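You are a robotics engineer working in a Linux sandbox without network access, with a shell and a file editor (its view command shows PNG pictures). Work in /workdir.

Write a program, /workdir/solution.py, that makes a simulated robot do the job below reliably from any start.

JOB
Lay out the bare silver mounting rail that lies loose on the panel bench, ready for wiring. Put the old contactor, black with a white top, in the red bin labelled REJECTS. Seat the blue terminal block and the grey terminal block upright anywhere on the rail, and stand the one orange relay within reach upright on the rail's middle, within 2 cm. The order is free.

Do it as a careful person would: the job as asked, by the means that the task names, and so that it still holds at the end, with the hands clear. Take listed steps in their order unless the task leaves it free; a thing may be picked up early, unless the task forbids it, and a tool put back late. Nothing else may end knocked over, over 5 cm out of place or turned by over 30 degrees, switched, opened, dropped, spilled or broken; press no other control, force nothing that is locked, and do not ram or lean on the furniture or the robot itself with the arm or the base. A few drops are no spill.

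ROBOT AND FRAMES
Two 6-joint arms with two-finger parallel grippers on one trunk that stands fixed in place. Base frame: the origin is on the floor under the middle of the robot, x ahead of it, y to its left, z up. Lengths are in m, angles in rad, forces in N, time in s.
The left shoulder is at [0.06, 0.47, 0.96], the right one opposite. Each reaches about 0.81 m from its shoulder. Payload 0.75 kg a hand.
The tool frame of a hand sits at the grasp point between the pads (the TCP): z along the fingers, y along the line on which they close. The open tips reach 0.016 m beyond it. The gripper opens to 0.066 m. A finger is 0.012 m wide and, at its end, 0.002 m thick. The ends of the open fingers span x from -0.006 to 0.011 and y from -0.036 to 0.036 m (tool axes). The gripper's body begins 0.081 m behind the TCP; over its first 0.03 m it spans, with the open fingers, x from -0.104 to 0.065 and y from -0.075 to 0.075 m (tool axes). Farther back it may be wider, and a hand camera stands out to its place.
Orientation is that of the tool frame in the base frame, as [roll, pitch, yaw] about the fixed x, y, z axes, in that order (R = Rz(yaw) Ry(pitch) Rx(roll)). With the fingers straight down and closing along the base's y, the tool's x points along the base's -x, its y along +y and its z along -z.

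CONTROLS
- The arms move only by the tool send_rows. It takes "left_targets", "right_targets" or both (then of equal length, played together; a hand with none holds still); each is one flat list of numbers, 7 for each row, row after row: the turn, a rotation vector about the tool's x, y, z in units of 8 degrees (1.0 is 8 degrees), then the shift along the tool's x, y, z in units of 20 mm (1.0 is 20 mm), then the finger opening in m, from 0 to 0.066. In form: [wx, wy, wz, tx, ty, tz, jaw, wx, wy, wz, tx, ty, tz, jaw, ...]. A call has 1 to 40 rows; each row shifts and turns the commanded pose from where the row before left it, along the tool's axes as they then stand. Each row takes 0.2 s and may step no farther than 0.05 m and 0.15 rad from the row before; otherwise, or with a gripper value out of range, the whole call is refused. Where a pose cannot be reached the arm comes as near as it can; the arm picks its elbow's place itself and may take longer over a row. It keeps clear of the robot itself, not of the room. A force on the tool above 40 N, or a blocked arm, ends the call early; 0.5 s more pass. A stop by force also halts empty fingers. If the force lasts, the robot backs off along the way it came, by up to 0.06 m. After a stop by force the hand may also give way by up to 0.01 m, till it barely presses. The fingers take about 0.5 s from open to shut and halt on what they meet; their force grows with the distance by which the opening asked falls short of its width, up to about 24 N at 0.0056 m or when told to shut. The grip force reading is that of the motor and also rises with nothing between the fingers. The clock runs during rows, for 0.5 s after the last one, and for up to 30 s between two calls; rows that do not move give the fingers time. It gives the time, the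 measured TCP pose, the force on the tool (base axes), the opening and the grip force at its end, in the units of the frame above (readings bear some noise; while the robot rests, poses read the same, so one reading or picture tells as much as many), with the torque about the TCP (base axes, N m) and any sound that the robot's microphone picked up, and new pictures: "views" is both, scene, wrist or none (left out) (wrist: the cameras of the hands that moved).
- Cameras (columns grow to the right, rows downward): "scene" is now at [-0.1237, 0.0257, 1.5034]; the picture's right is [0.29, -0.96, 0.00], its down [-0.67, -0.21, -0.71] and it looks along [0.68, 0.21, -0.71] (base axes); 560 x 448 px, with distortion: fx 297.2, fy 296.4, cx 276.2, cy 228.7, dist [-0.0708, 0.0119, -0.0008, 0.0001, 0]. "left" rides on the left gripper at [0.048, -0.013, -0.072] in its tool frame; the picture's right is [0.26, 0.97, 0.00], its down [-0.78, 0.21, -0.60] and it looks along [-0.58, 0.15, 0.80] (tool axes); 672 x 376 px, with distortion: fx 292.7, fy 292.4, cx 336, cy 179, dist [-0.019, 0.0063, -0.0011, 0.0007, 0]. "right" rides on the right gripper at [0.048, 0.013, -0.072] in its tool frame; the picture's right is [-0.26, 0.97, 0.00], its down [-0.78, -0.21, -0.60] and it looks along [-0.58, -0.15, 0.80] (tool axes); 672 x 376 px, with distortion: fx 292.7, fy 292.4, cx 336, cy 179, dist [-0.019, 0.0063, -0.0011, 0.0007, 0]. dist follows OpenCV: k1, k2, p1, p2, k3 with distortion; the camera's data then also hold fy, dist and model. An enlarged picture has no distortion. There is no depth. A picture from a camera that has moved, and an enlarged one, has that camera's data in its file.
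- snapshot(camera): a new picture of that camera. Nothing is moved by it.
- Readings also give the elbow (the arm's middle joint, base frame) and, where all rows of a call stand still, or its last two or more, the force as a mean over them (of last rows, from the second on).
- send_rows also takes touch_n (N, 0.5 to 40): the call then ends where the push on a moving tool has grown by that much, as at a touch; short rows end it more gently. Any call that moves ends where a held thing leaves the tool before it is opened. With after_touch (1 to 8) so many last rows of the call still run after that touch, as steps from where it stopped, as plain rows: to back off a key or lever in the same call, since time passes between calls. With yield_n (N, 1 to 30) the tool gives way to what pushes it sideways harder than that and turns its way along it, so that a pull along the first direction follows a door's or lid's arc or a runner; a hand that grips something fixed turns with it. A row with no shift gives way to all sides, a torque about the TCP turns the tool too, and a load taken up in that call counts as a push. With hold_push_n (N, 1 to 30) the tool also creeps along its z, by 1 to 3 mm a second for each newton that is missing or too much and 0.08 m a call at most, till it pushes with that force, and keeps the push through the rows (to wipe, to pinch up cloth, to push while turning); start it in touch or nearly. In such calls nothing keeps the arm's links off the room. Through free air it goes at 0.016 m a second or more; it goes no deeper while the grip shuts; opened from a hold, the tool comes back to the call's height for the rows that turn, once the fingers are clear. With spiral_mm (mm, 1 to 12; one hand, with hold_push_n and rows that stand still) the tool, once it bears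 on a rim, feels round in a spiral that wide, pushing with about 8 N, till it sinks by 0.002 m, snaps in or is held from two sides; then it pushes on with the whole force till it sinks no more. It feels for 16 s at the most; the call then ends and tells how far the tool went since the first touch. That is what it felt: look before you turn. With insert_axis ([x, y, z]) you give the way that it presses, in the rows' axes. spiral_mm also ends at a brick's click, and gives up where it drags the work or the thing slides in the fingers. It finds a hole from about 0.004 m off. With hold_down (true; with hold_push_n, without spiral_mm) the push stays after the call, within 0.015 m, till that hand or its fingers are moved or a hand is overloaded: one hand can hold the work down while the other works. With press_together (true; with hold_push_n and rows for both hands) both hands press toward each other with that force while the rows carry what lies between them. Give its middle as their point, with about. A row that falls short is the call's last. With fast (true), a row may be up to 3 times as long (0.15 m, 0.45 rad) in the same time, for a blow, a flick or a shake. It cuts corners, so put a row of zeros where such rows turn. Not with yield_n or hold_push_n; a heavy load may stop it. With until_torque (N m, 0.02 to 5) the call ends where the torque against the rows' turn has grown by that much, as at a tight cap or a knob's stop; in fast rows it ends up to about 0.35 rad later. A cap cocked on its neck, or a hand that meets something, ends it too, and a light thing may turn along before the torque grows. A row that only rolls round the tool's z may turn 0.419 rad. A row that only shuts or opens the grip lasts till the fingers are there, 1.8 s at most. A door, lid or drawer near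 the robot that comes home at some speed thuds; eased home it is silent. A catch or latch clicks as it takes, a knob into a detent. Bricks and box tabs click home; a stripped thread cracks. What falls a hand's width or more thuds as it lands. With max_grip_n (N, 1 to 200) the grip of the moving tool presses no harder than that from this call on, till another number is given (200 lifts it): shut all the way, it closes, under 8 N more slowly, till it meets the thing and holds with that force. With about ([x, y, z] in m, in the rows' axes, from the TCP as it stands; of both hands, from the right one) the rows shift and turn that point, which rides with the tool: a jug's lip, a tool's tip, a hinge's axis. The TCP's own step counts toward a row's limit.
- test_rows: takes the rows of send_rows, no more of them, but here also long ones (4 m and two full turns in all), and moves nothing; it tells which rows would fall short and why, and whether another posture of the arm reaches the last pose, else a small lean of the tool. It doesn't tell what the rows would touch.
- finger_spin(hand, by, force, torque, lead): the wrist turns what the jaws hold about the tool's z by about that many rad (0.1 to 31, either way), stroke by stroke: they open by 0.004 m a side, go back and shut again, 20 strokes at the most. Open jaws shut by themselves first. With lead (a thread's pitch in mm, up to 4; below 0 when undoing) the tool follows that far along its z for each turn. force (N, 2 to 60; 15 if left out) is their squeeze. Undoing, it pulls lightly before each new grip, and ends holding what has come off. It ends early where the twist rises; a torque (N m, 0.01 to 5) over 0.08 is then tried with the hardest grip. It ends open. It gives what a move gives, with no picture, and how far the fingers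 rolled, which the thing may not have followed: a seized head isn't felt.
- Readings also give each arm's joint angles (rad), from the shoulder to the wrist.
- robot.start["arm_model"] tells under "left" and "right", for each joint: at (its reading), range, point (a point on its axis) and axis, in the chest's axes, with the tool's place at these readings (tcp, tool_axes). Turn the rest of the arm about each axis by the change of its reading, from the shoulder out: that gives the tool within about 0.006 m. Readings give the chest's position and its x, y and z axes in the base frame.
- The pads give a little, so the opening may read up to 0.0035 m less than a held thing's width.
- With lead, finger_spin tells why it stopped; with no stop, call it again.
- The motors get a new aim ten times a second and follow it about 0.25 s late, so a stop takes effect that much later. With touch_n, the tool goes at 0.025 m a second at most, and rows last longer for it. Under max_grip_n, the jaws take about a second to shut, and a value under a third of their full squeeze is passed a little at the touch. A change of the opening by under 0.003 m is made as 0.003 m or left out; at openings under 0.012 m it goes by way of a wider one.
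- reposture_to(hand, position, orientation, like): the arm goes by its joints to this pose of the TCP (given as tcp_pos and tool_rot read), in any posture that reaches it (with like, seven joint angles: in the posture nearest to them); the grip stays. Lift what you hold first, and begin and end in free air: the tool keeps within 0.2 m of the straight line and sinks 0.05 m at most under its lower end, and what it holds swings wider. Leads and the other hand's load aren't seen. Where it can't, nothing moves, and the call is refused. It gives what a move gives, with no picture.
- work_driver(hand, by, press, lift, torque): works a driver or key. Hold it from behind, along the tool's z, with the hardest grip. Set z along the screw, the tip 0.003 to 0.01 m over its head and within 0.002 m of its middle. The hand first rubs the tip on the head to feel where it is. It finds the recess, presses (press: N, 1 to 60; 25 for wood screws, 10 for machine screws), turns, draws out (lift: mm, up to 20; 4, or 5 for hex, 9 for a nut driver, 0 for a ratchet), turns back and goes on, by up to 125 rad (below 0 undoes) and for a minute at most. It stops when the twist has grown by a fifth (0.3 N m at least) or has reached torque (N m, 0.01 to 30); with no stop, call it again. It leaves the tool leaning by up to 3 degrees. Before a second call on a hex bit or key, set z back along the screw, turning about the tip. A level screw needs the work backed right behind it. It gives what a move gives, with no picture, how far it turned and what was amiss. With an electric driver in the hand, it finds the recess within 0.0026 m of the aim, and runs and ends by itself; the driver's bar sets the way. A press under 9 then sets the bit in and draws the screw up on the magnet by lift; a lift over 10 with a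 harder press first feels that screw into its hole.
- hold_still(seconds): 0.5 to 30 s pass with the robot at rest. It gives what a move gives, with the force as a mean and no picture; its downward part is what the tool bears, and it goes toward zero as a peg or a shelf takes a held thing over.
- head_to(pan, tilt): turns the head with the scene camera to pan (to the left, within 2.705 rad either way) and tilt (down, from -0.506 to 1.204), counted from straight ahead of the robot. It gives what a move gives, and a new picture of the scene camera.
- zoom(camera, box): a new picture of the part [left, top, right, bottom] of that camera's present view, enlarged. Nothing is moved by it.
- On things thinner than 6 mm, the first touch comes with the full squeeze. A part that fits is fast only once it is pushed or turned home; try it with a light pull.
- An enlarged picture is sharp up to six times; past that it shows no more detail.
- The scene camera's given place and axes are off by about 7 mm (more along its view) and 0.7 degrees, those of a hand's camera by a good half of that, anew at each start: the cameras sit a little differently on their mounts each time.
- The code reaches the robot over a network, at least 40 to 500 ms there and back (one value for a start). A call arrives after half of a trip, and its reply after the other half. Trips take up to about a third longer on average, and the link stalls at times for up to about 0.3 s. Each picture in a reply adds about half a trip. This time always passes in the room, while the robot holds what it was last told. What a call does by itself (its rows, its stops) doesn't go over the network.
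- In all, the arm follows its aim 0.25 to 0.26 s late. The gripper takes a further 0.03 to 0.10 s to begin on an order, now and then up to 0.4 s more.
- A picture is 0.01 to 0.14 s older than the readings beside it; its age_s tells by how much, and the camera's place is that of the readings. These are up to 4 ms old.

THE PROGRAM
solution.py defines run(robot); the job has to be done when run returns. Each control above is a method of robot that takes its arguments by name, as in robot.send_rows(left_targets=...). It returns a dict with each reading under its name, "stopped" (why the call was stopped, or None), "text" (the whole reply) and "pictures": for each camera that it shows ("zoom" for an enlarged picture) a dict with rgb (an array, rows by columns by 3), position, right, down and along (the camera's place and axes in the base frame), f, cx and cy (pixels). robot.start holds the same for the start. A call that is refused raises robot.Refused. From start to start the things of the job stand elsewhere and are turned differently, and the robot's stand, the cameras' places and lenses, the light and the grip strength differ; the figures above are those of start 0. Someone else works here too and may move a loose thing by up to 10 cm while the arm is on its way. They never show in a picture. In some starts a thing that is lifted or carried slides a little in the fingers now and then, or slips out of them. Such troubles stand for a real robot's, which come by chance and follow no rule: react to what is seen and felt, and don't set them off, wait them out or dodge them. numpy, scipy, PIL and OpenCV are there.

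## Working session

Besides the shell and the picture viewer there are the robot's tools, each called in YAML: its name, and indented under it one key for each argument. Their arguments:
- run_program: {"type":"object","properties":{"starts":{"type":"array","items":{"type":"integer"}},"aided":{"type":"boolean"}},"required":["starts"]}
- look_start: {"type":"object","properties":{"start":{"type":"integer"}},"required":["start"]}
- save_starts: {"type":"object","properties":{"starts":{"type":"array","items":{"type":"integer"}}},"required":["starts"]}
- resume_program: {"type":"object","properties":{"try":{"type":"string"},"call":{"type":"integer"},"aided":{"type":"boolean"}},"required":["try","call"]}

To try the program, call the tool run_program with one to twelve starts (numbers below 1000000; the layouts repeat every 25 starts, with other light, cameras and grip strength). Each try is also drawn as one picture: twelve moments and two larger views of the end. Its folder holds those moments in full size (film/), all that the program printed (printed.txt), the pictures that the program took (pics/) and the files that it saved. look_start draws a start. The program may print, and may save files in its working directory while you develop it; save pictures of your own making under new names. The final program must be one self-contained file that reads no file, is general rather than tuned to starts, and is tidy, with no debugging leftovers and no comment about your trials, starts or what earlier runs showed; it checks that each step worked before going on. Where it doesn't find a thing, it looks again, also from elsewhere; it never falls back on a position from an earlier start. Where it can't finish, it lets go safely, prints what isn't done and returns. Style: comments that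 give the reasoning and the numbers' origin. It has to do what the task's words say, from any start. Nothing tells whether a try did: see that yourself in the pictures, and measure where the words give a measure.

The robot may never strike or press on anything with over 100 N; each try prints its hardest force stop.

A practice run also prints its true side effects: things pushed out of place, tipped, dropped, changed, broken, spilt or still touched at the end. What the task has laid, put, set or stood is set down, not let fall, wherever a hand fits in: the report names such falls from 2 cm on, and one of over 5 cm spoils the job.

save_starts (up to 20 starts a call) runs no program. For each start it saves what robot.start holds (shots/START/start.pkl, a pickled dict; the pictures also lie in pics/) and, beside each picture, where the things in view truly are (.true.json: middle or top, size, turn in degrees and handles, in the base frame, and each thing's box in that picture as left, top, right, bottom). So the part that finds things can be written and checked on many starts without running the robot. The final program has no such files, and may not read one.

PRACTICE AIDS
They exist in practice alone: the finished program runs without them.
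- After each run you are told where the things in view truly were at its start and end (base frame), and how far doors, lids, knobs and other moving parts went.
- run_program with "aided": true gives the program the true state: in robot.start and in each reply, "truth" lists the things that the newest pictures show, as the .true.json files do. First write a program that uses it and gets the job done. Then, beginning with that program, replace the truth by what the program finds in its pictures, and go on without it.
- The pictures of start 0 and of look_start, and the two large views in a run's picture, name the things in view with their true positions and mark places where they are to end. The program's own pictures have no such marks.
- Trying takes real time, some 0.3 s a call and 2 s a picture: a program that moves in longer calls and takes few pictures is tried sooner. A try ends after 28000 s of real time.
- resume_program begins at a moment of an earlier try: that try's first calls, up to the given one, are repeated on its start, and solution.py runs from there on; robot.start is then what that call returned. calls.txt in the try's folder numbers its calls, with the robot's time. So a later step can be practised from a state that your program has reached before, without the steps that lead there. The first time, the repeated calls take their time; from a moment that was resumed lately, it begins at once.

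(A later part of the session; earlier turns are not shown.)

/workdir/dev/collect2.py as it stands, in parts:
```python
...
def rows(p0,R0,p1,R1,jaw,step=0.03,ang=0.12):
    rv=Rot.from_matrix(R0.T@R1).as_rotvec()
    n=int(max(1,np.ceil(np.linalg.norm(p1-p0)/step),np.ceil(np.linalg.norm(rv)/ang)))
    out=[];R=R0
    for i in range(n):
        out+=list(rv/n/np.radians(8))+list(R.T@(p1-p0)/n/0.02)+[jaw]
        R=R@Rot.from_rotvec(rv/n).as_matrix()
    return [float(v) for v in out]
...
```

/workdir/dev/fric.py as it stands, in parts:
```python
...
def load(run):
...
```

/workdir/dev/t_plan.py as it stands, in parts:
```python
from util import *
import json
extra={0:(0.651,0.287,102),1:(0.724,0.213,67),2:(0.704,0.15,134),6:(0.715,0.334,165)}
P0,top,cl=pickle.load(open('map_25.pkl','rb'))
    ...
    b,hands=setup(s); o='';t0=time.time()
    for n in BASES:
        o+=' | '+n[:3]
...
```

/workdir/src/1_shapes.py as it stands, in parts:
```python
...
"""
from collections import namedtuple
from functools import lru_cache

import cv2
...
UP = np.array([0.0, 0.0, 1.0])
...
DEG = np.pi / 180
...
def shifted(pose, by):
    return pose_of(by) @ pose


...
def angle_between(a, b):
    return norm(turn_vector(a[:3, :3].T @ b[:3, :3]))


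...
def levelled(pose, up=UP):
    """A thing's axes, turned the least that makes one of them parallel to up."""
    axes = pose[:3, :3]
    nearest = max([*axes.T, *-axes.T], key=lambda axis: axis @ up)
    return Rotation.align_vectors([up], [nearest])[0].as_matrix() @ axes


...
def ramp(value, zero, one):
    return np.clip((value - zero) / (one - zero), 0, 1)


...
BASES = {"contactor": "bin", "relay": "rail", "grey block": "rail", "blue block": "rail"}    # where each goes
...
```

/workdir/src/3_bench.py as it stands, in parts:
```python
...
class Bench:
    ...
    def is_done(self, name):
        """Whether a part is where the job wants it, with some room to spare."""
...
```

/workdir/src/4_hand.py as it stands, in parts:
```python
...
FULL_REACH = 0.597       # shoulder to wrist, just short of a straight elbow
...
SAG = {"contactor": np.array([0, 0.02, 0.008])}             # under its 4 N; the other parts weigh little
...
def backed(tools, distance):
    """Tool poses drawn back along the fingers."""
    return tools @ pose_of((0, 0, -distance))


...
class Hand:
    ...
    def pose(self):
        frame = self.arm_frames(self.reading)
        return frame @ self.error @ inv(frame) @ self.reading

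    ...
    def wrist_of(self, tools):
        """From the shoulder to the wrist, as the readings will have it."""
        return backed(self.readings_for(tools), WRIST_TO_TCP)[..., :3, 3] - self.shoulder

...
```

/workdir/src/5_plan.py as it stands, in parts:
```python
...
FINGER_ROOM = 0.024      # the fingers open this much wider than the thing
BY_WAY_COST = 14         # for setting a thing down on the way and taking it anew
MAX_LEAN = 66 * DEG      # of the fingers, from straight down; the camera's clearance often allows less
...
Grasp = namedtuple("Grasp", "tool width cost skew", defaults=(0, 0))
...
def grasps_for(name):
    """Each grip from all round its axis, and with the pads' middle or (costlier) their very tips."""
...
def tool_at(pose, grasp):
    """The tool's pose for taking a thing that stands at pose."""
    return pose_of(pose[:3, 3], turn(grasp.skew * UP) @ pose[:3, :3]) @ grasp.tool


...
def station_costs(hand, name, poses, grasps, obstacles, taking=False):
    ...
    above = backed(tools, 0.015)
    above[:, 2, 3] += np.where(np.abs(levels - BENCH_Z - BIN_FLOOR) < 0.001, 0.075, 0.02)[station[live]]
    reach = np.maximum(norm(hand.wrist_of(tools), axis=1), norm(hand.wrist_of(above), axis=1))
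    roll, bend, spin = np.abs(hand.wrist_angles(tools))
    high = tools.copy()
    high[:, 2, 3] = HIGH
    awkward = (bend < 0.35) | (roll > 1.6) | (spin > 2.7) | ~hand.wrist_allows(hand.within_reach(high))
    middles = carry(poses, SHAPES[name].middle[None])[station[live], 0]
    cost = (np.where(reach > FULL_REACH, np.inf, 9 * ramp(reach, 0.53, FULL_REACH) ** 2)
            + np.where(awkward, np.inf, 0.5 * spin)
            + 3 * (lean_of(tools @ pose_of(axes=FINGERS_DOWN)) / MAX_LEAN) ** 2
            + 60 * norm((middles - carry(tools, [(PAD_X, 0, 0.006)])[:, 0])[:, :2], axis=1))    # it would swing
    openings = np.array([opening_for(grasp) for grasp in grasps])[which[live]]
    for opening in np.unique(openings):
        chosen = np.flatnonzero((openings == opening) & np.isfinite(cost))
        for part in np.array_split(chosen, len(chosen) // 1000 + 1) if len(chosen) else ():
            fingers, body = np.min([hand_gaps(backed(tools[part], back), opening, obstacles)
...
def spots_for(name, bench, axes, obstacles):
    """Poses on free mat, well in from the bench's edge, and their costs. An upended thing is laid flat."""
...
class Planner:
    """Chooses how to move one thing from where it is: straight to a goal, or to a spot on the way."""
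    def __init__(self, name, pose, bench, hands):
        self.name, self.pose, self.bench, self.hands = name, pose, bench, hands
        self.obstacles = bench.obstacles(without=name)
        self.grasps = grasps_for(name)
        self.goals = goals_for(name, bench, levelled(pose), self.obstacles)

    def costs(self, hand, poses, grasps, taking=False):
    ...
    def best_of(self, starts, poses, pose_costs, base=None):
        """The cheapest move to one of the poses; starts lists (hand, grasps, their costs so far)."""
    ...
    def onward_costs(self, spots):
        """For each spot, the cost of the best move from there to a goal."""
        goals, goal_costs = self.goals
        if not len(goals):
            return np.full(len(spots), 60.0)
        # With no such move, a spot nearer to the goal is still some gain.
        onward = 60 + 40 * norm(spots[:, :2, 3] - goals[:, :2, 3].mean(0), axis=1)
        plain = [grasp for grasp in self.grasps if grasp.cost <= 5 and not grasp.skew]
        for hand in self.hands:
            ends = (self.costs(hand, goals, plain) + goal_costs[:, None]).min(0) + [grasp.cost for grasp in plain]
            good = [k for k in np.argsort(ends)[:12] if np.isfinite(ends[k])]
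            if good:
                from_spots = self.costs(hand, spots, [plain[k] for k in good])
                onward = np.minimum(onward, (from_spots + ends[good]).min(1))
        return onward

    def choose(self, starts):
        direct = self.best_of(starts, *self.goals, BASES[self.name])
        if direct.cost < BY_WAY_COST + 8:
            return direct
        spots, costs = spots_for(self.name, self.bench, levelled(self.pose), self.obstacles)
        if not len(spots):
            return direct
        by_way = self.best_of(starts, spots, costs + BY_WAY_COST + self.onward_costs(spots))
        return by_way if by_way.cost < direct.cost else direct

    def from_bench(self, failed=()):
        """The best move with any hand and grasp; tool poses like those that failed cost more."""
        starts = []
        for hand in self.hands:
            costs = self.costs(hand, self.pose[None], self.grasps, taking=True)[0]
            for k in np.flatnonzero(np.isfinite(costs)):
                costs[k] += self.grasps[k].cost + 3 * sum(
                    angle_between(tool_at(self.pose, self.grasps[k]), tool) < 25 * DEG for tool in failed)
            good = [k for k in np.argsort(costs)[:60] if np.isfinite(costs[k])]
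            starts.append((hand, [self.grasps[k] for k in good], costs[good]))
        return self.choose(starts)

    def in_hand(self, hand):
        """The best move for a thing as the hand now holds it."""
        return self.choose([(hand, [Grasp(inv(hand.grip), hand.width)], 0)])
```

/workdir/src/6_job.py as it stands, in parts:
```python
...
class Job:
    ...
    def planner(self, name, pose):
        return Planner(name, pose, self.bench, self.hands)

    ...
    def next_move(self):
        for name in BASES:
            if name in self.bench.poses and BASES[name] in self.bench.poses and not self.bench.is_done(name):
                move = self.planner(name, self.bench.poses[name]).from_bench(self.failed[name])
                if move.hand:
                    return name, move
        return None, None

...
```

```bash
cd /workdir && python3 - <<'E'
def sub(f, a, b, n=1):
    s=open(f).read(); assert s.count(a)==n, (f, a, s.count(a)); open(f,'w').write(s.replace(a,b))
H='src/4_hand.py'; J='src/6_job.py'; P='src/5_plan.py'; B='src/3_bench.py'
sub(P,'''    cost = (np.where(reach > FULL_REACH, np.inf, 9 * ramp(reach, 0.53, FULL_REACH) ** 2)''',
'''    strain = 18 if name in SAG else 9          # a load adds to the stretched arm's friction
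    cost = (np.where(reach > FULL_REACH, np.inf, strain * ramp(reach, 0.53, FULL_REACH) ** 2)''')
s=open(P).read()
a=s.index('    def choose(self, starts)')
s=s[:a]+'''    def choose(self, starts):
        direct = self.best_of(starts, *self.goals, BASES[self.name])
        if direct.cost < BY_WAY_COST + 8:
            return direct
        spots, costs = spots_for(self.name, self.bench, levelled(self.pose), self.obstacles)
        if not len(spots):
            return direct
        by_way = self.best_of(starts, spots, costs + BY_WAY_COST + self.onward_costs(spots))
        return by_way if by_way.cost < direct.cost else direct

    def takes(self, failed=()):
        """For each hand, its best grasps and their costs; tool poses like those that failed cost more."""
        starts = []
        for hand in self.hands:
            costs = self.costs(hand, self.pose[None], self.grasps, taking=True)[0]
            for k in np.flatnonzero(np.isfinite(costs)):
                costs[k] += self.grasps[k].cost + 3 * sum(
                    angle_between(tool_at(self.pose, self.grasps[k]), tool) < 25 * DEG for tool in failed)
            good = [k for k in np.argsort(costs)[:60] if np.isfinite(costs[k])]
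            starts.append((hand, [self.grasps[k] for k in good], costs[good]))
        return starts

    def from_bench(self, failed=()):
        """The best move with any hand and grasp."""
        return self.choose(self.takes(failed))

    def in_hand(self, hand):
        """The best move for a thing as the hand now holds it."""
        return self.choose([(hand, [Grasp(inv(hand.grip), hand.width)], 0)])

    def estimate(self):
        """A quick guess, with no search for spots, of the whole cost and of where the thing ends."""
        starts, (goals, goal_costs) = self.takes(), self.goals
        if not len(goals):
            return 2 * HOPELESS, self.pose
        direct = self.best_of(starts, goals, goal_costs)
        by_way = min(costs.min(initial=HOPELESS) for _, _, costs in starts) + BY_WAY_COST + 8 + goal_costs.min()
        return (direct.cost, direct.goal) if direct.cost < by_way else (by_way, goals[goal_costs.argmin()])


def best_order(names, bench, hands):
    """The order that costs least in all: a thing may be in another's way both before and after its move."""
    best = {frozenset(): (0, [], bench.poses)}          # for each set of things done: cost, order and map
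    for _ in names:
        before, best = best, {}
        for done, (so_far, order, poses) in before.items():
            imagined = copy(bench)
            imagined.poses = poses
            for name in [name for name in names if name not in done]:
                cost, goal = Planner(name, poses[name], imagined, hands).estimate()
                # Of orders that cost about the same, one that comes earlier is kept.
                if so_far + cost + 0.5 < best.get(done | {name}, [np.inf])[0]:
                    best[done | {name}] = so_far + cost, order + [name], {**poses, name: goal}
    return best[frozenset(names)][1]
'''
open(P,'w').write(s)
sub(P,'''BY_WAY_COST = 14 ''','''HOPELESS = 60            # stands in for inf where a later move may yet open a way
BY_WAY_COST = 14 ''')
sub(P,'np.full(len(spots), 60.0)','np.full(len(spots), HOPELESS)')
sub(P,'onward = 60 + 40','onward = HOPELESS + 40')
sub('src/1_shapes.py','from collections import namedtuple\n','from collections import namedtuple\nfrom copy import copy\n')
sub(J,'''        for name in BASES:
            if name in self.bench.poses and BASES[name] in self.bench.poses and not self.bench.is_done(name):
                move = self.planner(name, self.bench.poses[name]).from_bench(self.failed[name])
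                if move.hand:
                    return name, move
        return None, None''','''        poses = self.bench.poses
        names = [name for name in BASES if name in poses and BASES[name] in poses and not self.bench.is_done(name)]
        for name in best_order(names, self.bench, self.hands):
            move = self.planner(name, poses[name]).from_bench(self.failed[name])
            if move.hand:
                return name, move
        return None, None''')
sub('dev/t_plan.py','extra={0:','extra={15:(0.805,0.389,133),16:(0.701,0.252,120),19:(0.661,0.192,0),20:(0.705,0.18,81),0:')
s=open('dev/t_plan.py').read()
a=s.index('    for n in BASES:')
s=s[:a]+'''    tot=0
    for k in range(9):
        names=[n for n in BASES if not b.is_done(n)]
        if not names: break
        for n in (names if os.environ.get('FIXED') else best_order(names,b,hands)):
            m=Planner(n,b.poses[n],b,hands).from_bench()
            if m.hand: break
        if m.hand is None: o+=' NONE';break
        T=tool_at(b.poses[n],m.grasp); G=m.goal@m.grasp.tool
        rr=lambda T,h: 1e3*max(norm(m.hand.wrist_of(T)),norm(m.hand.wrist_of(shifted(backed(T,0.015),h*UP))))
        o+=f' | {n[:3]} {m.hand.side[0]}{m.cost:.0f}/g{m.grasp.cost:.0f}/{np.degrees(np.arcsin(T[2,0]))*-1:.0f}/{rr(T,0.02):.0f}>{rr(G,0.075 if m.base=="bin" else 0.02):.0f}'+('' if m.base else '*')
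        if not o.count(n[:3])>1: tot+=m.cost
        b.poses[n]=m.goal
    print(s,f'{tot:.0f}',o,f'{time.time()-t0:.0f}s',flush=True)
'''
open('dev/t_plan.py','w').write(s.replace('import json','import json,os'))
E
grep -h "survey1 " runs/012_start121/dev.txt runs/006_start35/dev.txt; dev/build.sh; cd dev; export OMP_NUM_THREADS=1; (FIXED=1 python3 t_plan.py > o1.txt 2>&1 &) ; python3 t_plan.py  > o2.txt 2>&1; paste -d'\n' o1.txt o2.txt
```

```text
survey1 bin 0.96 700,330,0 y36 l0 | blue 1.00 357,43,-0 y145 l0 | cont 1.00 467,10,0 y93 l0 | rela 1.00 616,-124,0 y12 l0 | rail 0.97 488,175,0 y152 l0 | grey 1.00 666,70,0 y137 l0  9s
0 31  | con l9/g0/38/545>536 | rel r3/g0/30/488>540 | gre r14/g8/38/553>499 | blu r6/g0/38/558>535 1s
0 31  | con l9/g0/38/545>536 | rel r3/g0/30/488>540 | gre r14/g8/38/553>499 | blu r6/g0/38/558>535 10s
1 58  | con r31/g0/45/432>539* | con l13/g1/45/530>556 | rel r2/g0/22/531>459 | gre r18/g7/45/575>510 | blu r7/g0/-15/575>503 5s
1 54  | con r31/g0/45/432>539* | con l13/g1/45/530>556 | blu r3/g0/30/545>456 | rel r2/g0/22/531>459 | gre r18/g7/45/575>510 16s
2 47  | con l19/g3/60/546>542 | rel r3/g0/30/531>541 | gre r10/g0/45/554>569 | blu l15/g10/30/547>533 1s
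2 47  | con l19/g3/60/546>542 | rel r3/g0/30/531>541 | gre r10/g0/45/554>569 | blu l15/g10/30/547>533 8s
3 53  | con r21/g0/30/464>515* | con l6/g1/45/397>532 | rel r3/g0/30/398>532 | gre r15/g4/45/576>547 | blu l14/g4/30/557>569 4s
3 53  | con r21/g0/30/464>515* | con l6/g1/45/397>532 | rel r3/g0/30/398>532 | gre r15/g4/45/576>547 | blu l14/g4/30/557>569 18s
4 37  | con r24/g1/38/437>544* | con l3/g0/22/486>541 | rel r7/g0/30/561>487 | gre r3/g0/23/530>529 | blu l3/g0/38/501>536 6s
4 37  | con r24/g1/38/437>544* | con l3/g0/22/486>541 | rel r7/g0/30/561>487 | gre r3/g0/23/530>529 | blu l3/g0/38/501>536 22s
5 28  | con l3/g1/22/523>534 | rel r2/g0/30/499>535 | gre r18/g7/38/582>437 | blu l4/g0/30/455>544 1s
5 24  | con l3/g1/22/523>534 | gre l12/g0/45/586>499 | rel r5/g0/22/523>563 | blu l4/g0/30/455>544 12s
6 25  | con l7/g1/45/526>539 | rel r5/g0/45/479>531 | gre r12/g7/37/561>482 | blu l2/g0/22/462>527 1s
6 25  | con l7/g1/45/526>539 | rel r5/g0/45/479>531 | gre r12/g7/37/561>482 | blu l2/g0/22/462>527 8s
7 46  | con l20/g1/60/576>543 | rel r6/g0/45/556>429 | gre l18/g4/38/597>463 | blu l2/g0/22/491>526 1s
7 45  | con l20/g1/60/576>543 | gre l16/g4/38/597>462 | rel r6/g0/45/556>429 | blu l2/g0/22/491>526 9s
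8 31  | con l6/g1/45/532>507 | rel r3/g0/30/547>443 | gre r12/g0/45/586>415 | blu r9/g2/23/574>461 1s
8 31  | con l6/g1/45/532>507 | rel r3/g0/30/547>443 | gre r12/g0/45/586>415 | blu r9/g2/23/574>461 9s
9 49  | con l20/g0/-53/556>543 | rel r12/g2/37/475>573 | gre r10/g4/45/543>535 | blu r9/g0/45/381>569 1s
9 38  | con l20/g0/-53/556>543 | gre l4/g0/38/543>536 | rel r6/g0/45/452>548 | blu r9/g0/45/381>569 10s
10 63  | con r25/g1/38/457>544* | con l6/g1/45/451>531 | rel r2/g0/22/478>523 | gre l21/g7/38/590>477 | blu l15/g0/45/465>591 5s
10 55  | con r25/g1/38/457>544* | con l6/g1/45/451>531 | blu l3/g0/15/524>538 | gre l24/g7/38/590>566 | rel r2/g0/22/478>523 20s
11 58  | con l7/g0/-38/545>530 | rel r10/g4/22/525>538 | gre r24/g10/45/572>518 | blu l17/g4/7/580>509 7s
11 42  | con l7/g0/-38/545>530 | gre r24/g10/45/572>518 | blu l8/g2/22/572>440 | rel r3/g0/22/522>535 16s
12 6  | con l2/g0/-0/530>393 | rel l2/g0/15/540>380 | gre l1/g0/-0/521>397 | blu l1/g0/-8/429>482 1s
12 6  | con l2/g0/-0/530>393 | rel l2/g0/15/540>380 | gre l1/g0/-0/521>397 | blu l1/g0/-8/429>482 16s
13 41  | con r26/g1/-53/466>543* | con l4/g0/22/464>552 | rel r1/g0/22/530>516 | gre r11/g7/30/558>417 | blu l3/g0/30/486>535 5s
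13 41  | con r26/g1/-53/466>543* | con l4/g0/22/464>552 | rel r1/g0/22/530>516 | gre r11/g7/30/558>417 | blu l3/g0/30/486>535 21s
14 49  | con l13/g1/45/542>560 | rel r3/g0/30/524>544 | gre r20/g6/45/575>519 | blu r14/g0/38/594>504 1s
14 37  | con l13/g1/45/542>560 | blu l4/g0/-15/488>564 | gre r17/g4/38/589>490 | rel r3/g0/30/524>544 10s
15 105  | con r60/g1/-53/560>424* | con l34/g1/60/539>580 | rel r3/g0/30/507>544 | gre l16/g7/45/559>417 | blu l27/g0/38/400>558* | blu r6/g0/30/533>566 13s
15 82  | blu l2/g0/15/477>540 | gre l20/g7/38/578>556 | rel r3/g0/30/507>544 | con r58/g1/60/550>516* | con l33/g1/-52/529>578 15s
16 182  | con l23/g2/45/512>576 | rel r19/g0/15/536>524* | rel l5/g0/30/510>551 | gre r59/g18/60/595>511* | gre l6/g0/30/508>564 | blu l81/g0/22/511>551* | blu l80/g0/30/523>523* | blu l80/g0/30/523>523* | blu l80/g0/30/523>523* 22s
16 182  | con l23/g2/45/512>576 | rel r19/g0/15/536>524* | rel l5/g0/30/510>551 | gre r59/g18/60/595>511* | gre l6/g0/30/508>564 | blu l81/g0/22/511>551* | blu l80/g0/30/523>523* | blu l80/g0/30/523>523* | blu l80/g0/30/523>523* 31s
17 41  | con l9/g1/52/537>552 | rel r11/g0/45/589>504 | gre r18/g7/38/591>454 | blu l2/g0/30/475>535 1s
17 41  | con l9/g1/52/537>552 | rel r11/g0/45/589>504 | gre r18/g7/38/591>454 | blu l2/g0/30/475>535 7s
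18 42  | con r22/g0/38/505>534* | con l4/g0/30/496>534 | rel r8/g2/30/566>439 | gre r4/g0/30/545>454 | blu l8/g0/30/575>475 6s
18 38  | con r22/g0/38/505>534* | con l4/g0/30/496>534 | gre r4/g0/30/545>454 | rel r4/g0/38/539>408 | blu l8/g0/30/575>475 19s
19 53  | con l18/g1/-53/573>524 | rel r3/g0/30/479>540 | gre r20/g2/-37/584>559 | blu l12/g2/37/564>540 1s
19 43  | con l18/g1/-53/573>524 | gre r11/g0/45/567>554 | blu l9/g0/37/562>536 | rel r5/g0/-37/504>509 8s
20 42  | con r29/g0/38/536>527* | con l13/g1/-52/434>549 | rel r4/g0/30/446>547 | blu l9/g2/45/523>532 NONE 8s
20 88  | con r29/g0/38/536>527* | con l13/g1/-52/434>549 | gre r43/g12/60/585>589 | rel r7/g2/30/449>550 | blu l9/g2/45/523>532 17s
21 73  | con l7/g1/45/527>537 | rel r20/g0/38/545>509* | rel l3/g0/22/553>472 | gre l19/g0/53/573>470 | blu l28/g2/22/481>593 11s
21 59  | con l7/g1/45/527>537 | gre l19/g0/53/573>470 | blu l15/g0/7/531>596 | rel r19/g0/38/545>516* | rel l1/g0/15/533>501 12s
22 34  | con l12/g0/45/541>543 | rel r9/g2/30/455>548 | gre r12/g7/38/546>447 | blu l2/g0/22/468>523 1s
22 28  | con l12/g0/45/541>543 | blu l2/g0/22/468>523 | rel r3/g0/30/452>545 | gre r12/g7/38/546>447 8s
23 18  | con l7/g1/-45/465>523 | rel r4/g0/30/500>555 | gre r4/g0/38/457>535 | blu l3/g0/15/493>545 1s
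23 18  | con l7/g1/-45/465>523 | rel r4/g0/30/500>555 | gre r4/g0/38/457>535 | blu l3/g0/15/493>545 13s
24 77  | con r14/g1/53/493>562 | rel r11/g2/15/518>547 | gre r13/g7/30/571>414 | blu l39/g4/22/569>587 7s
24 44  | con r14/g1/53/493>562 | blu r3/g0/-22/544>532 | rel r1/g0/15/515>543 | gre r25/g7/30/571>529 13sgrep: runs/006_start35/dev.txt: No such file or directory
```

```bash
cd /workdir && python3 - <<'E'
def sub(f, a, b, n=1):
    s=open(f).read(); assert s.count(a)==n, (f, a, s.count(a)); open(f,'w').write(s.replace(a,b))
H='src/4_hand.py'; J='src/6_job.py'; P='src/5_plan.py'; B='src/3_bench.py'
s=open(P).read()
a=s.index('    def estimate(self)'); b=s.index('def best_order(')
s=s[:a]+'''    def estimate(self):
        """A quick guess, with no search for spots, of the whole cost and of where the thing ends."""
        starts = self.takes()
        direct = self.best_of(starts, *self.goals)
        if direct.cost < BY_WAY_COST + 8:
            return direct.cost, direct.goal
        last = self.best_of([(hand, self.plain, [grasp.cost for grasp in self.plain]) for hand in self.hands], *self.goals)
        if not last.hand:
            return 2 * HOPELESS, self.pose
        by_way = min(costs.min(initial=HOPELESS) for _, _, costs in starts) + BY_WAY_COST + 4 + last.cost
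        return (direct.cost, direct.goal) if direct.cost < by_way else (by_way, last.goal)


'''+s[b:]
open(P,'w').write(s)
sub(P,'''        self.grasps = grasps_for(name)
''','''        self.grasps = grasps_for(name)
        self.plain = [grasp for grasp in self.grasps if grasp.cost <= 7 and not grasp.skew]    # enough from a spot
''')
sub(P,'''        plain = [grasp for grasp in self.grasps if grasp.cost <= 5 and not grasp.skew]
        for hand in self.hands:
            ends = (self.costs(hand, goals, plain) + goal_costs[:, None]).min(0) + [grasp.cost for grasp in plain]''',
'''        for hand in self.hands:
            ends = (self.costs(hand, goals, self.plain) + goal_costs[:, None]).min(0)
            ends += [grasp.cost for grasp in self.plain]''')
sub(P,'[plain[k] for k in good]','[self.plain[k] for k in good]')
sub('dev/t_plan.py','extra={15:','extra={21:(0.7,0.322,36),15:')
E
dev/build.sh; cd dev; export OMP_NUM_THREADS=1; (python3 t_plan.py 21 15 24 > o1.txt 2>&1 &) ; python3 t_plan.py 16 20 11 > o2.txt 2>&1; cat o1.txt o2.txt; cd ..; ls runs runs/012_start116 | head -80
```

```text
21 54  | con l10/g1/-45/523>544 | blu l2/g0/7/531>490 | gre l24/g0/45/593>596 | rel r18/g0/38/545>516* | rel l1/g0/15/533>501 21s
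15 82  | blu l2/g0/15/477>540 | gre l20/g7/38/578>556 | rel r3/g0/30/507>544 | con r58/g1/60/550>516* | con l33/g1/-52/529>578 37s
24 44  | con r14/g1/53/493>562 | blu r3/g0/-22/544>532 | rel r1/g0/15/515>543 | gre r25/g7/30/571>529 13s
16 132  | con l23/g2/45/512>576 | blu l5/g0/30/486>564 | gre r83/g18/60/595>524* | gre l30/g7/30/530>593 | rel r21/g0/15/536>524* | rel l6/g2/30/513>553 35s
20 88  | con r29/g0/38/536>527* | con l13/g1/-52/434>549 | gre r43/g12/60/585>589 | rel r7/g2/30/449>550 | blu l9/g2/45/523>532 33s
11 42  | con l7/g0/-38/545>530 | gre r24/g10/45/572>518 | blu l8/g2/22/572>440 | rel r3/g0/22/522>535 19s
runs:
002_start1
004_start7
005_start14
005_start7
006_start25
006_start26
006_start27
006_start28
006_start29
006_start30
006_start31
006_start33
006_start34
006_start35
006_start36
006_start37
007_start12
007_start23
008_start23
009_start12
009_start23
009_start5
010_start23
011_start12
011_start23
011_start5
012_start107
012_start111
012_start114
012_start115
012_start116
012_start119
012_start120
012_start121
012_start37
013_start107
013_start111
013_start114
013_start115
013_start116
013_start119
013_start120
013_start121
014_start111
015_start111
015_start115
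015_start119
015_start120

runs/012_start116:
calls.txt
dev.txt
film
film.png
look002.pkl
look003.pkl
look004.pkl
look005.pkl
look007.pkl
look008.pkl
look009.pkl
look010.pkl
look011.pkl
look012.pkl
look013.pkl
look014.pkl
look015.pkl
look017.pkl
look018.pkl
look019.pkl
look020.pkl
look021.pkl
look022.pkl
look023.pkl
look024.pkl
look025.pkl
look027.pkl
look028.pkl
look029.pkl
```

run_program:
  starts: [141,144]

```text
start 141: the program ran to its end; ended at 999 s after 229 calls; force stops 0; side effects: none; picture: runs/016_start141/film.png
truly, at the start (base frame, m): contactor middle [0.467, -0.032, 0.9], turned -136.0 degrees; terminal block middle [0.455, 0.074, 0.882], turned -18.0 degrees; mounting rail middle [0.595, 0.131, 0.864], turned -47.0 degrees; terminal block middle [0.66, -0.035, 0.882], turned 154.0 degrees; relay middle [0.532, -0.162, 0.887], turned 23.0 degrees
truly, at the end (base frame, m): contactor middle [0.703, 0.255, 0.903], turned -120.0 degrees; terminal block middle [0.548, 0.181, 0.889], turned 42.0 degrees; mounting rail middle [0.595, 0.131, 0.864], turned -47.0 degrees; terminal block middle [0.629, 0.093, 0.889], turned -137.0 degrees; relay middle [0.597, 0.13, 0.895], turned 43.0 degrees
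truly, parts that move: top panel bench drawer slides from 0 (shut) to 540 (open) mm: 0 at the start, 0 to 0 on the way, 0 at the end; second panel bench drawer slides from 0 (shut) to 540 (open) mm: 0 at the start, 0 to 0 on the way, 0 at the end; marker printer print button slides from 0 (shut) to 4 (open) mm: -0 at the start, -0 to -0 on the way, -0 at the end; marker printer power switch turns from 0 (shut) to 50 (open) degrees: -0 at the start, -0 to -0 on the way, -0 at the end
Looking again, as the relay is not where it was.
Done: the contactor is in the bin, and the relay and both blocks stand on the rail.

start 144: the program ran to its end; ended at 783 s after 189 calls; force stops 6, the hardest at 40 N; side effects: none; picture: runs/016_start144/film.png
truly, at the start (base frame, m): contactor middle [0.523, -0.081, 0.9], turned -69.0 degrees; terminal block middle [0.357, -0.019, 0.882], turned -132.0 degrees; mounting rail middle [0.482, -0.01, 0.864], turned 36.0 degrees; terminal block middle [0.574, -0.01, 0.882], turned -163.0 degrees; relay middle [0.536, -0.202, 0.887], turned 178.0 degrees
truly, at the end (base frame, m): contactor middle [0.651, 0.179, 0.903], turned -4.0 degrees; terminal block middle [0.54, 0.031, 0.889], turned -53.0 degrees; mounting rail middle [0.483, -0.009, 0.864], turned 36.0 degrees; terminal block middle [0.426, -0.048, 0.889], turned -55.0 degrees; relay middle [0.484, -0.009, 0.895], turned 125.0 degrees
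truly, parts that move: top panel bench drawer slides from 0 (shut) to 540 (open) mm: 0 at the start, 0 to 0 on the way, 0 at the end; marker printer print button slides from 0 (shut) to 4 (open) mm: -0 at the start, -0 to -0 on the way, -0 at the end; second panel bench drawer slides from 0 (shut) to 540 (open) mm: 0 at the start, 0 to 0 on the way, 0 at the end; marker printer power switch turns from 0 (shut) to 50 (open) degrees: -0 at the start, -0 to -0 on the way, -0 at the end
Going on, though the left arm was stopped.
Going on, though the left arm was stopped.
Going on, though the left arm was stopped.
Going on, though the left arm was stopped.
Going on, though the left arm was stopped.
Looking again, as the left arm was stopped.
Looking again, as the relay is not where it was.
Done: the contactor is in the bin, and the relay and both blocks stand on the rail.
```

```bash
cd /workdir && sed -n 7,60p runs/016_start144/dev.txt | cut -c1-260; cd dev; cat t12.py; python3 t12.py 016
```

```text
survey1 bin 0.96 668,179,0 y-1 l0 | blue 1.00 356,-24,0 y49 l0 | cont 0.99 523,-86,0 y111 l0 | rela 1.00 536,-209,0 y84 l0 | rail 1.00 482,-15,0 y36 l0 | grey 1.00 576,-15,-0 y17 l0  6s
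MOVE contactor left cost 19.2 w41 gc1 skew 0 tilt -52 reach 0.576 -> bin [652.1 179.4]
    go 864mm miss [-0.4  0.3 -6.7] 1.0deg d544 legs 20 F7 t=83 lead [ 0 -5  3] sh [-40  -5] 
  look2 contactor far  dp [-0.1 -4.7 -3.3] dr [-0.  -0.9  0.9] blue0.41/20 cont0.96/180 rela0.96/49 rail1.00/159 grey0.51/18 fing1.00/122
    go 41mm miss [-1.6  0.2 -2.1] 0.4deg d549 legs 5 F8 t=91 lead [ 0 -4 -5] sh [-40  -4] 
  look3 contactor   dp [-0.5  0.2 -0.9] dr [ 0.4 -0.   0.2] cont0.93/236 rela0.83/24 rail1.00/159 grey0.07/15 fing1.00/122
    go 14mm miss [ 0.4  1.5 -5.4] 0.8deg d559 legs 6 F11 t=102 lead [ -3 -11   3] sh [-40 -11] 
    go 6mm miss [ 3.3 -1.7  6.3] 1.4deg d562 legs 1 F13 t=104 lead [ -3 -33 -12] sh [-41 -11] 
    go 7mm miss [-0.5  1.5 -8.1] 1.1deg d558 legs 4 F15 t=110 lead [ -3 -27   2] sh [-49 -11] 
    go 8mm miss [ 0.7 -0.8  0.6] 0.3deg d561 legs 1 F9 t=112 lead [ -2 -41  -9] sh [-49 -11] 
  look4 contactor   dp [-0.5 -0.9  1.2] dr [-0.1 -0.1 -0.1] cont0.93/255 rela0.90/51 rail1.00/231 grey0.56/17 fing1.00/122
    go 30mm miss [-0.6  1.  -1.9] 0.7deg d578 legs 12 F7 t=130 lead [ -5 -14   6] sh [-49 -14] 
  look5 contactor   dp [-0.2 -0.6 -0.2] dr [ 0.  -0.4  0. ] cont0.88/284 rela0.98/66 rail1.00/88 grey0.56/19 fing1.00/112
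  fingers 0 -> 41.6
    ANCHOR [ 0.   0.7 -0.1] stopped in row 24 (left hand): the force on the tool passed its limit at 40 N (the readings are from after the stop); the commanded pose is now the measured one
    ANCHOR [-0.1  0.6 -1. ] stopped in row 8 (left hand): the force on the tool passed its limit at 40 N (the readings are from after the stop); the commanded pose is now the measured one
    ANCHOR [-0.4  0.9  0.1] stopped in row 22 (left hand): the force on the tool passed its limit at 40 N (the readings are from after the stop); the commanded pose is now the measured one
    ANCHOR [-0.4  1.1 -1.1] stopped in row 8 (left hand): the force on the tool passed its limit at 40 N (the readings are from after the stop); the commanded pose is now the measured one
    ANCHOR [-0.4  1.  -0.1] stopped in row 8 (left hand): the force on the tool passed its limit at 40 N (the readings are from after the stop); the commanded pose is now the measured one
    ANCHOR [-0.5  1.1 -0.5] stopped in row 23 (left hand): the force on the tool passed its limit at 40 N (the readings are from after the stop); the commanded pose is now the measured one
  fingers 66 -> 65.6
    go 51mm miss [-1.5 -1.8 -4.6] 0.4deg d570 legs 16 F18 t=182 lead [  1 -30   1] sh [-57 -14] 
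    go 880mm miss [-0.4 -4.5  2.2] 0.3deg d504 legs 22 F16 t=216 lead [  7   1 -15] sh [-57   1] 
survey6 bin 0.96 668,179,0 y-1 l0 | blue 1.00 356,-24,0 y49 l0 | rela 0.96 536,-209,-0 y85 l0 | rail 1.00 482,-15,0 y36 l0 | grey 0.96 576,-15,-0 y17 l0 | cont 0.96 509,-63,0 y115 l0  2s
MOVE contactor left cost 11.8 w41 gc1 skew 0 tilt 52 reach 0.551 -> bin [652.1 179.5]
    go 811mm miss [-2.9 -0.1 -4.7] 0.9deg d480 legs 3 F6 t=234 lead [-3 -2 -2] sh [-57  -2] 
  look7 contactor far  dp [ 3.3  3.7 -1.4] dr [-0.9  0.1 -0.7] rela0.77/22 rail1.00/16 grey1.00/80 cont0.87/143 fing0.94/122
    go 54mm miss [-0.3  2.2 -4.8] 0.9deg d525 legs 4 F9 t=240 lead [-5 -6 -4] sh [-57  -6] 
  look8 contactor   dp [-0.6 -1.9  1.6] dr [ 0.1  0.1 -0.1] rela0.89/38 grey0.98/66 cont0.75/182 fing0.97/122
    go 14mm miss [ 0.6 -0.7  1.5] 0.5deg d534 legs 6 F6 t=249 lead [-5 -5 -4] sh [-57  -5] 
  look9 contactor   dp [ 0.2 -0.6 -0.3] dr [0.3 0.  0.1] rela0.75/36 grey1.00/55 cont0.79/204 fing0.93/122
    go 30mm miss [-1.6  0.  -2.4] 0.5deg d551 legs 12 F6 t=267 lead [-4 -7 -5] sh [-57  -7] 
    go 3mm miss [-1.  -0.8 -0.4] 0.3deg d552 legs 2 F7 t=270 lead [ 0 -6 -4] sh [-57  -6] 
  look10 contactor   dp [-0.7  0.  -0. ] dr [0.  0.1 0. ] rela1.00/18 grey0.98/48 cont0.75/269 fing0.94/96
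  fingers 0 -> 41.6
    go 27mm miss [-1.1 -0.5  3.8] 0.4deg d550 legs 6 F11 t=283 lead [  2 -33  -7] sh [-71 -26] 
 SET cost 6.0 bin [652.1 179.5]
    go 277mm miss [0.4 2.2 9.9] 0.9deg d538 legs 12 F5 t=306 lead [  2 -10  -6] sh [-71 -10] 
  look11 bin far  dp [-0.  -0.2 -1.8] dr [-0.   0.8 -0.5] bin1.00/45 fing0.90/59 held0.78/266 dgrip [-1.9  1.   1. ] [-0.8 -1.9  0.3] low 61.2 lean 1.7
    go 35mm miss [ 0.6  0.2 -0.2] 0.4deg d535 legs 3 F5 t=310 lead [  3 -14  -1] sh [-71 -14] 
  look12 bin   dp [-0.  -2.7  1.1] dr [-0.2 -0.2 -0.1] bin0.92/97 fing0.97/58 held0.82/261 dgrip [-0.3  0.2  0.1] [-0.5  0.2 -0.4] low 27.9 lean 0.3
    go 13mm miss [-1.3 -0.4  1.4] 0.3deg d529 legs 1 F5 t=314 lead [  3 -24   0] sh [-71 -10] 
  look13 bin   dp [ 0.8  0.2 -0.4] dr [-0.2 -0.1 -0. ] bin0.96/81 fing0.97/58 held0.80/261 dgrip [ 0.1  0.  -0. ] [-0.1  0.2 -0.1] low 15.4 lean 0.7
    go 16mm miss [ 1.6 -0.2  3.5] 0.6deg d524 legs 1 F6 t=317 lead [ 3 -9  7] sh [-71 -10] 
  look14 bin   dp [-3.6  2.3  2.4] dr [ 0.3 -0.4 -0.1] bin0.88/101 fing0.97/57 held0.67/243 dgrip [ 0.1  0.  -0.4] [-0.4  0.3 -0.4] low 5.6 lean 0.8
    go 10mm miss [ 1.6 -0.8  8.6] 1.4deg d527 legs 6 F9 t=329 lead [ 4  1 -1] sh [-71 -10] 
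  look15 bin   dp [ 0.5  0.2 -0. ] dr [-0.1 -0.1  0.1] bin0.88/86 fing0.96/58 held0.80/243 dgrip [-0.7  0.2  0.9] [-0.1 -1.   0.3] low 4.5 lean 2.5
  fingers 66 -> 65.6
    go 50mm miss [-2.7 -1.5 -2.9] 1.2deg d512 legs 5 F21 t=343 lead [ -4 -49   0] sh [-49  10] 
    go 742mm miss [0.6 2.1 0.2] 0.3deg d504 legs 13 F16 t=364 lead [ 4  2 -7] sh [-49   2] 
survey16 bin 0.96 668,179,0 y-1 l0 | blue 1.00 356,-24,0 y49 l0 | rela 0.96 536,-209,-0 y84 l0 | rail 1.00 482,-15,0 y36 l0 | grey 1.00 576,-15,-0 y17 l0 | cont 0.91 652,177,3 y85 l0 DONE  1s
MOVE grey block right cost 10.4 w16 gc0 skew 0 tilt 45 reach 0.566 -> rail [425.5 -56.5]
    go 816mm miss [-4.5  0.2 -4.4] 0.6deg d506 legs 15 F8 t=391 lead [-5  0 -6] sh [-40   0] 
  look17 grey block far  dp [  0.4 -17.   -3.5] dr [ 5.   3.  -4.1] bin1.00/120 rela0.96/55 rail0.98/115 grey0.98/46 fing1.00/103
from util import *
for run in sorted(glob.glob(f'../runs/{sys.argv[1]}_*')):
  st,J=pickle.load(open(run+'/rows.pkl','rb'))
  for side in SHOULDERS:
    h=Hand.__new__(Hand); h.shoulder=SHOULDERS[side]
    rd=lambda r:pose_of(r[side+'_tcp_pos'],Rotation.from_euler('xyz',r[side+'_tool_rot']).as_matrix())
    cmd=rd(st); prev=st
    for i,(k,r) in enumerate(J):
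        if k.get('hand')==side: cmd=pose_of(k['position'],Rotation.from_euler('xyz',k['orientation']).as_matrix()); prev=r
        if side+'_targets' not in k: continue
        C=[cmd]
        for row in np.reshape(k[side+'_targets'],(-1,7)): C.append(C[-1]@pose_of(row[3:6]*.02,turn(row[:3]*8*DEG)))
        if r['stopped']:
            n=int(r['stopped'].split()[3]); a=h.arm_angles(rd(r)); A=((h.arm_angles(np.array(C))-a)*1e3).round().astype(int)[max(n-6,0):n+1]
            print(run[-3:],side[0],i,f"row {n} w{r[side+'_width']*1e3:.0f} el {a[2]:.2f} z{rd(r)[2,3]:.2f} sh",A[:,1],'el',A[:,2])
        cmd=C[-1]; prev=r
144 l 26 row 24 w42 el 0.62 z0.93 sh [-83 -89 -96 -99 -85 -73 -73] el [-19 -19 -19 -19 -11  -3  -3]
144 l 28 row 8 w42 el 0.61 z0.93 sh [-67 -71 -77 -83 -86 -72 -60] el [-11 -11 -11 -11 -11  -3   5]
144 l 30 row 22 w42 el 0.61 z0.93 sh [ -86  -93  -99 -102  -88  -76  -76] el [-14 -14 -14 -14  -6   2   2]
144 l 32 row 8 w42 el 0.59 z0.93 sh [-70 -73 -78 -84 -87 -73 -61] el [-9 -9 -9 -9 -9 -1  7]
144 l 34 row 8 w42 el 0.59 z0.93 sh [-68 -71 -77 -82 -85 -71 -59] el [-22 -22 -22 -22 -22 -14  -6]
144 l 36 row 23 w42 el 0.58 z0.93 sh [-84 -89 -95 -98 -84 -71 -71] el [-15 -15 -15 -15  -7   1   1]
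```

```bash
cd /workdir/dev && cat t8.py; python3 t8.py 016_start144 left 24 25 26 27 28 2>&1 | cut -c1-400 | head -90; python3 - <<'E'
import pickle
st,J=pickle.load(open('../runs/016_start144/rows.pkl','rb'))
for i in range(24,40): print(i,J[i][1]['t'],J[i][1]['left_tcp_pos'],J[i][1]['left_force'],J[i][1]['left_joint angles'])
print(J[26][1]['text'])
E
```

```text
# commanded joint angles vs reading for given calls
from util import *
import sys
run,side=sys.argv[1],sys.argv[2]; calls=[int(a) for a in sys.argv[3:]]
st,J=pickle.load(open(f'../runs/{run}/rows.pkl','rb'))
h=Hand.__new__(Hand); h.shoulder=SHOULDERS[side]
rd=lambda r:pose_of(r[side+'_tcp_pos'],Rotation.from_euler('xyz',r[side+'_tool_rot']).as_matrix())
cmd=rd(st); prev=st
for i,(k,r) in enumerate(J):
    if k.get('hand')==side: cmd=pose_of(k['position'],Rotation.from_euler('xyz',k['orientation']).as_matrix()); prev=r
    if side+'_targets' not in k: continue
    C=[cmd]
    for row in np.reshape(k[side+'_targets'],(-1,7)): C.append(C[-1]@pose_of(row[3:6]*.02,turn(row[:3]*8*DEG)))
    if i in calls:
        a0=h.arm_angles(rd(prev)); A=((h.arm_angles(np.array(C))-a0)*1e3).round().astype(int)
        print('call',i,r['stopped'],'start el',round(a0[2],3),'end',((h.arm_angles(rd(r))-a0)*1e3).round(),'F',r[side+'_force'],r[side+'_moment'], f"dt {r['t']-prev['t']:.1f}"); print(' sh',A[:,1]); print(' el',A[:,2])
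        print('  ',r['text'].split('\n')[-1][:300])
    cmd=rd(r) if r['stopped'] or 'out of reach' in r['text'] else C[-1]; prev=r
call 24 None start el 0.614 end [1. 1. 1.] F [-3.5, 3.7, 4.2] [0.31, 0.19, -0.2] dt 0.8
 sh [-14 -14]
 el [6 6]
   head pan, tilt: [-0.11, 0.801]
call 25 None start el 0.615 end [-1.  0. -0.] F [-12.4, 11.1, 1.7] [0.23, -0.28, 0.17] dt 1.8
 sh [-15 -15 -15 -15 -15]
 el [5 5 5 5 5]
   head pan, tilt: [-0.11, 0.801]
call 26 stopped in row 24 (left hand): the force on the tool passed its limit at 40 N (the readings are from after the stop); the commanded pose is now the measured one start el 0.614 end [ -0. -10.   6.] F [-7.4, 5.9, -1.5] [0.21, 0.04, -0.1] dt 5.3
 sh [ -15  -29  -43  -57  -69  -73  -79  -86  -89  -75  -63  -63  -63  -63  -63  -77  -89  -89  -92  -99 -105 -109  -95  -82  -82  -82  -82  -82  -96 -109 -109 -112 -118
 -125 -128 -114 -102 -102 -102 -102 -102]
 el [  5  -3 -11 -19 -23 -23 -23 -23 -23 -15  -7  -6  -4   1   3  -5 -13 -14 -14 -14 -14 -14  -6   2   3   5   9  11   3  -5  -6  -6  -6  -6  -6   2  10  11  13  16  18]
   stopped in row 24 (left hand): the force on the tool passed its limit at 40 N (the readings are from after the stop); the commanded pose is now the measured one
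call 28 stopped in row 8 (left hand): the force on the tool passed its limit at 40 N (the readings are from after the stop); the commanded pose is now the measured one start el 0.619 end [  0.  -2. -12.] F [-2.3, 1.8, -1.8] [-0.15, -0.03, 0.12] dt 2.2
 sh [ -51  -65  -69  -72  -79  -85  -88  -74  -62  -62  -62  -62  -62  -76  -88  -88  -91  -98 -104 -107  -93  -81  -81  -81  -81  -81  -95 -107 -107 -110 -117 -123 -126
 -112 -100 -100 -100 -100 -100]
 el [ -8 -16 -23 -23 -23 -23 -23 -15  -7  -6  -4  -1   1  -7 -15 -15 -15 -15 -15 -15  -7   1   1   3   6   8   0  -8  -8  -8  -8  -8  -8   0   8   8   9  12  13]
   stopped in row 8 (left hand): the force on the tool passed its limit at 40 N (the readings are from after the stop); the commanded pose is now the measured one
24 130.3 [0.5193, -0.0748, 0.9278] [-3.5, 3.7, 4.2] [0.77, 0.911, 0.0, 0.808, 0.609, 0.677, 2.365]
25 132.1 [0.5195, -0.0755, 0.9282] [-12.4, 11.1, 1.7] [0.77, 0.913, 0.0, 0.806, 0.616, 0.674, 2.356]
26 137.4 [0.5171, -0.0727, 0.9289] [-7.4, 5.9, -1.5] [0.771, 0.901, 0.0, 0.817, 0.593, 0.689, 2.377]
27 138.2 [0.5171, -0.072, 0.9288] [-5.9, 5.8, -7.7] [0.77, 0.901, 0.0, 0.813, 0.586, 0.696, 2.381]
28 140.4 [0.5162, -0.0716, 0.9322] [-2.3, 1.8, -1.8] [0.77, 0.901, 0.0, 0.801, 0.572, 0.716, 2.389]
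29 141.2 [0.5161, -0.071, 0.9312] [19.4, -17.7, -3.1] [0.77, 0.901, 0.0, 0.803, 0.569, 0.719, 2.388]
30 146.0 [0.5129, -0.0677, 0.9297] [-19.4, 16.5, -5.0] [0.77, 0.895, 0.0, 0.799, 0.545, 0.75, 2.41]
31 146.8 [0.5125, -0.0668, 0.9298] [-8.5, 7.2, -9.4] [0.77, 0.895, 0.0, 0.796, 0.538, 0.759, 2.416]
32 149.0 [0.5124, -0.0667, 0.9329] [-11.1, 10.5, -3.4] [0.77, 0.895, 0.0, 0.785, 0.527, 0.773, 2.423]
33 149.8 [0.512, -0.0656, 0.9318] [11.9, -11.8, -4.5] [0.77, 0.895, 0.0, 0.785, 0.522, 0.78, 2.423]
34 151.9 [0.5105, -0.0641, 0.9309] [-18.9, 17.7, -6.3] [0.77, 0.894, 0.0, 0.785, 0.511, 0.794, 2.426]
35 152.7 [0.5101, -0.0631, 0.9308] [-9.0, 7.5, -9.4] [0.77, 0.894, 0.0, 0.78, 0.504, 0.805, 2.433]
36 157.7 [0.5087, -0.0612, 0.9331] [4.9, -4.0, 0.5] [0.77, 0.89, 0.0, 0.775, 0.49, 0.826, 2.445]
37 158.5 [0.5082, -0.0601, 0.9326] [-5.1, 5.2, -7.8] [0.77, 0.89, 0.0, 0.771, 0.483, 0.836, 2.449]
38 160.1 [0.509, -0.0606, 0.9339] [12.5, -11.2, -2.5] [0.77, 0.888, 0.0, 0.771, 0.483, 0.829, 2.445]
39 168.7 [0.5055, -0.0548, 0.9501] [-0.9, 1.6, -7.6] [0.766, 0.84, 0.0, 0.813, 0.487, 0.836, 2.44]
t: 137.4
left_tcp_pos: [0.5171, -0.0727, 0.9289]
left_tool_rot: [3.098, -0.881, -1.194]
left_force: [-7.4, 5.9, -1.5]
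left_moment: [0.21, 0.04, -0.1]
left_width: 0.0416
left_gripper_force: 32.7
left_joint angles: [0.771, 0.901, 0.0, 0.817, 0.593, 0.689, 2.377]
left_elbow: [0.2551, 0.2799, 1.0999]
right_tcp_pos: [0.1999, -0.7729, 1.1395]
right_tool_rot: [3.138, -0.002, 2.007]
right_force: [-0.8, 0.4, -0.2]
right_moment: [-0.03, 0.02, 0.03]
right_width: 0.0659
right_gripper_force: 0.1
right_joint angles: [-1.14, -0.052, 0.0, 1.365, 0.003, 1.831, -0.007]
right_elbow: [0.0781, -0.5099, 1.263]
left joints allow a turn about the tool's z of: [5.411, -0.698]
chest position: [0.0003, 0.0, 0.9601]
chest axes: [[1.0, 0.0, -0.0001], [0.0, 1.0, 0.0], [0.0001, 0.0, 1.0]]
head pan, tilt: [-0.11, 0.801]
stops so far: 1, the hardest at 40 N
stopped in row 24 (left hand): the force on the tool passed its limit at 40 N (the readings are from after the stop); the commanded pose is now the measured one
```

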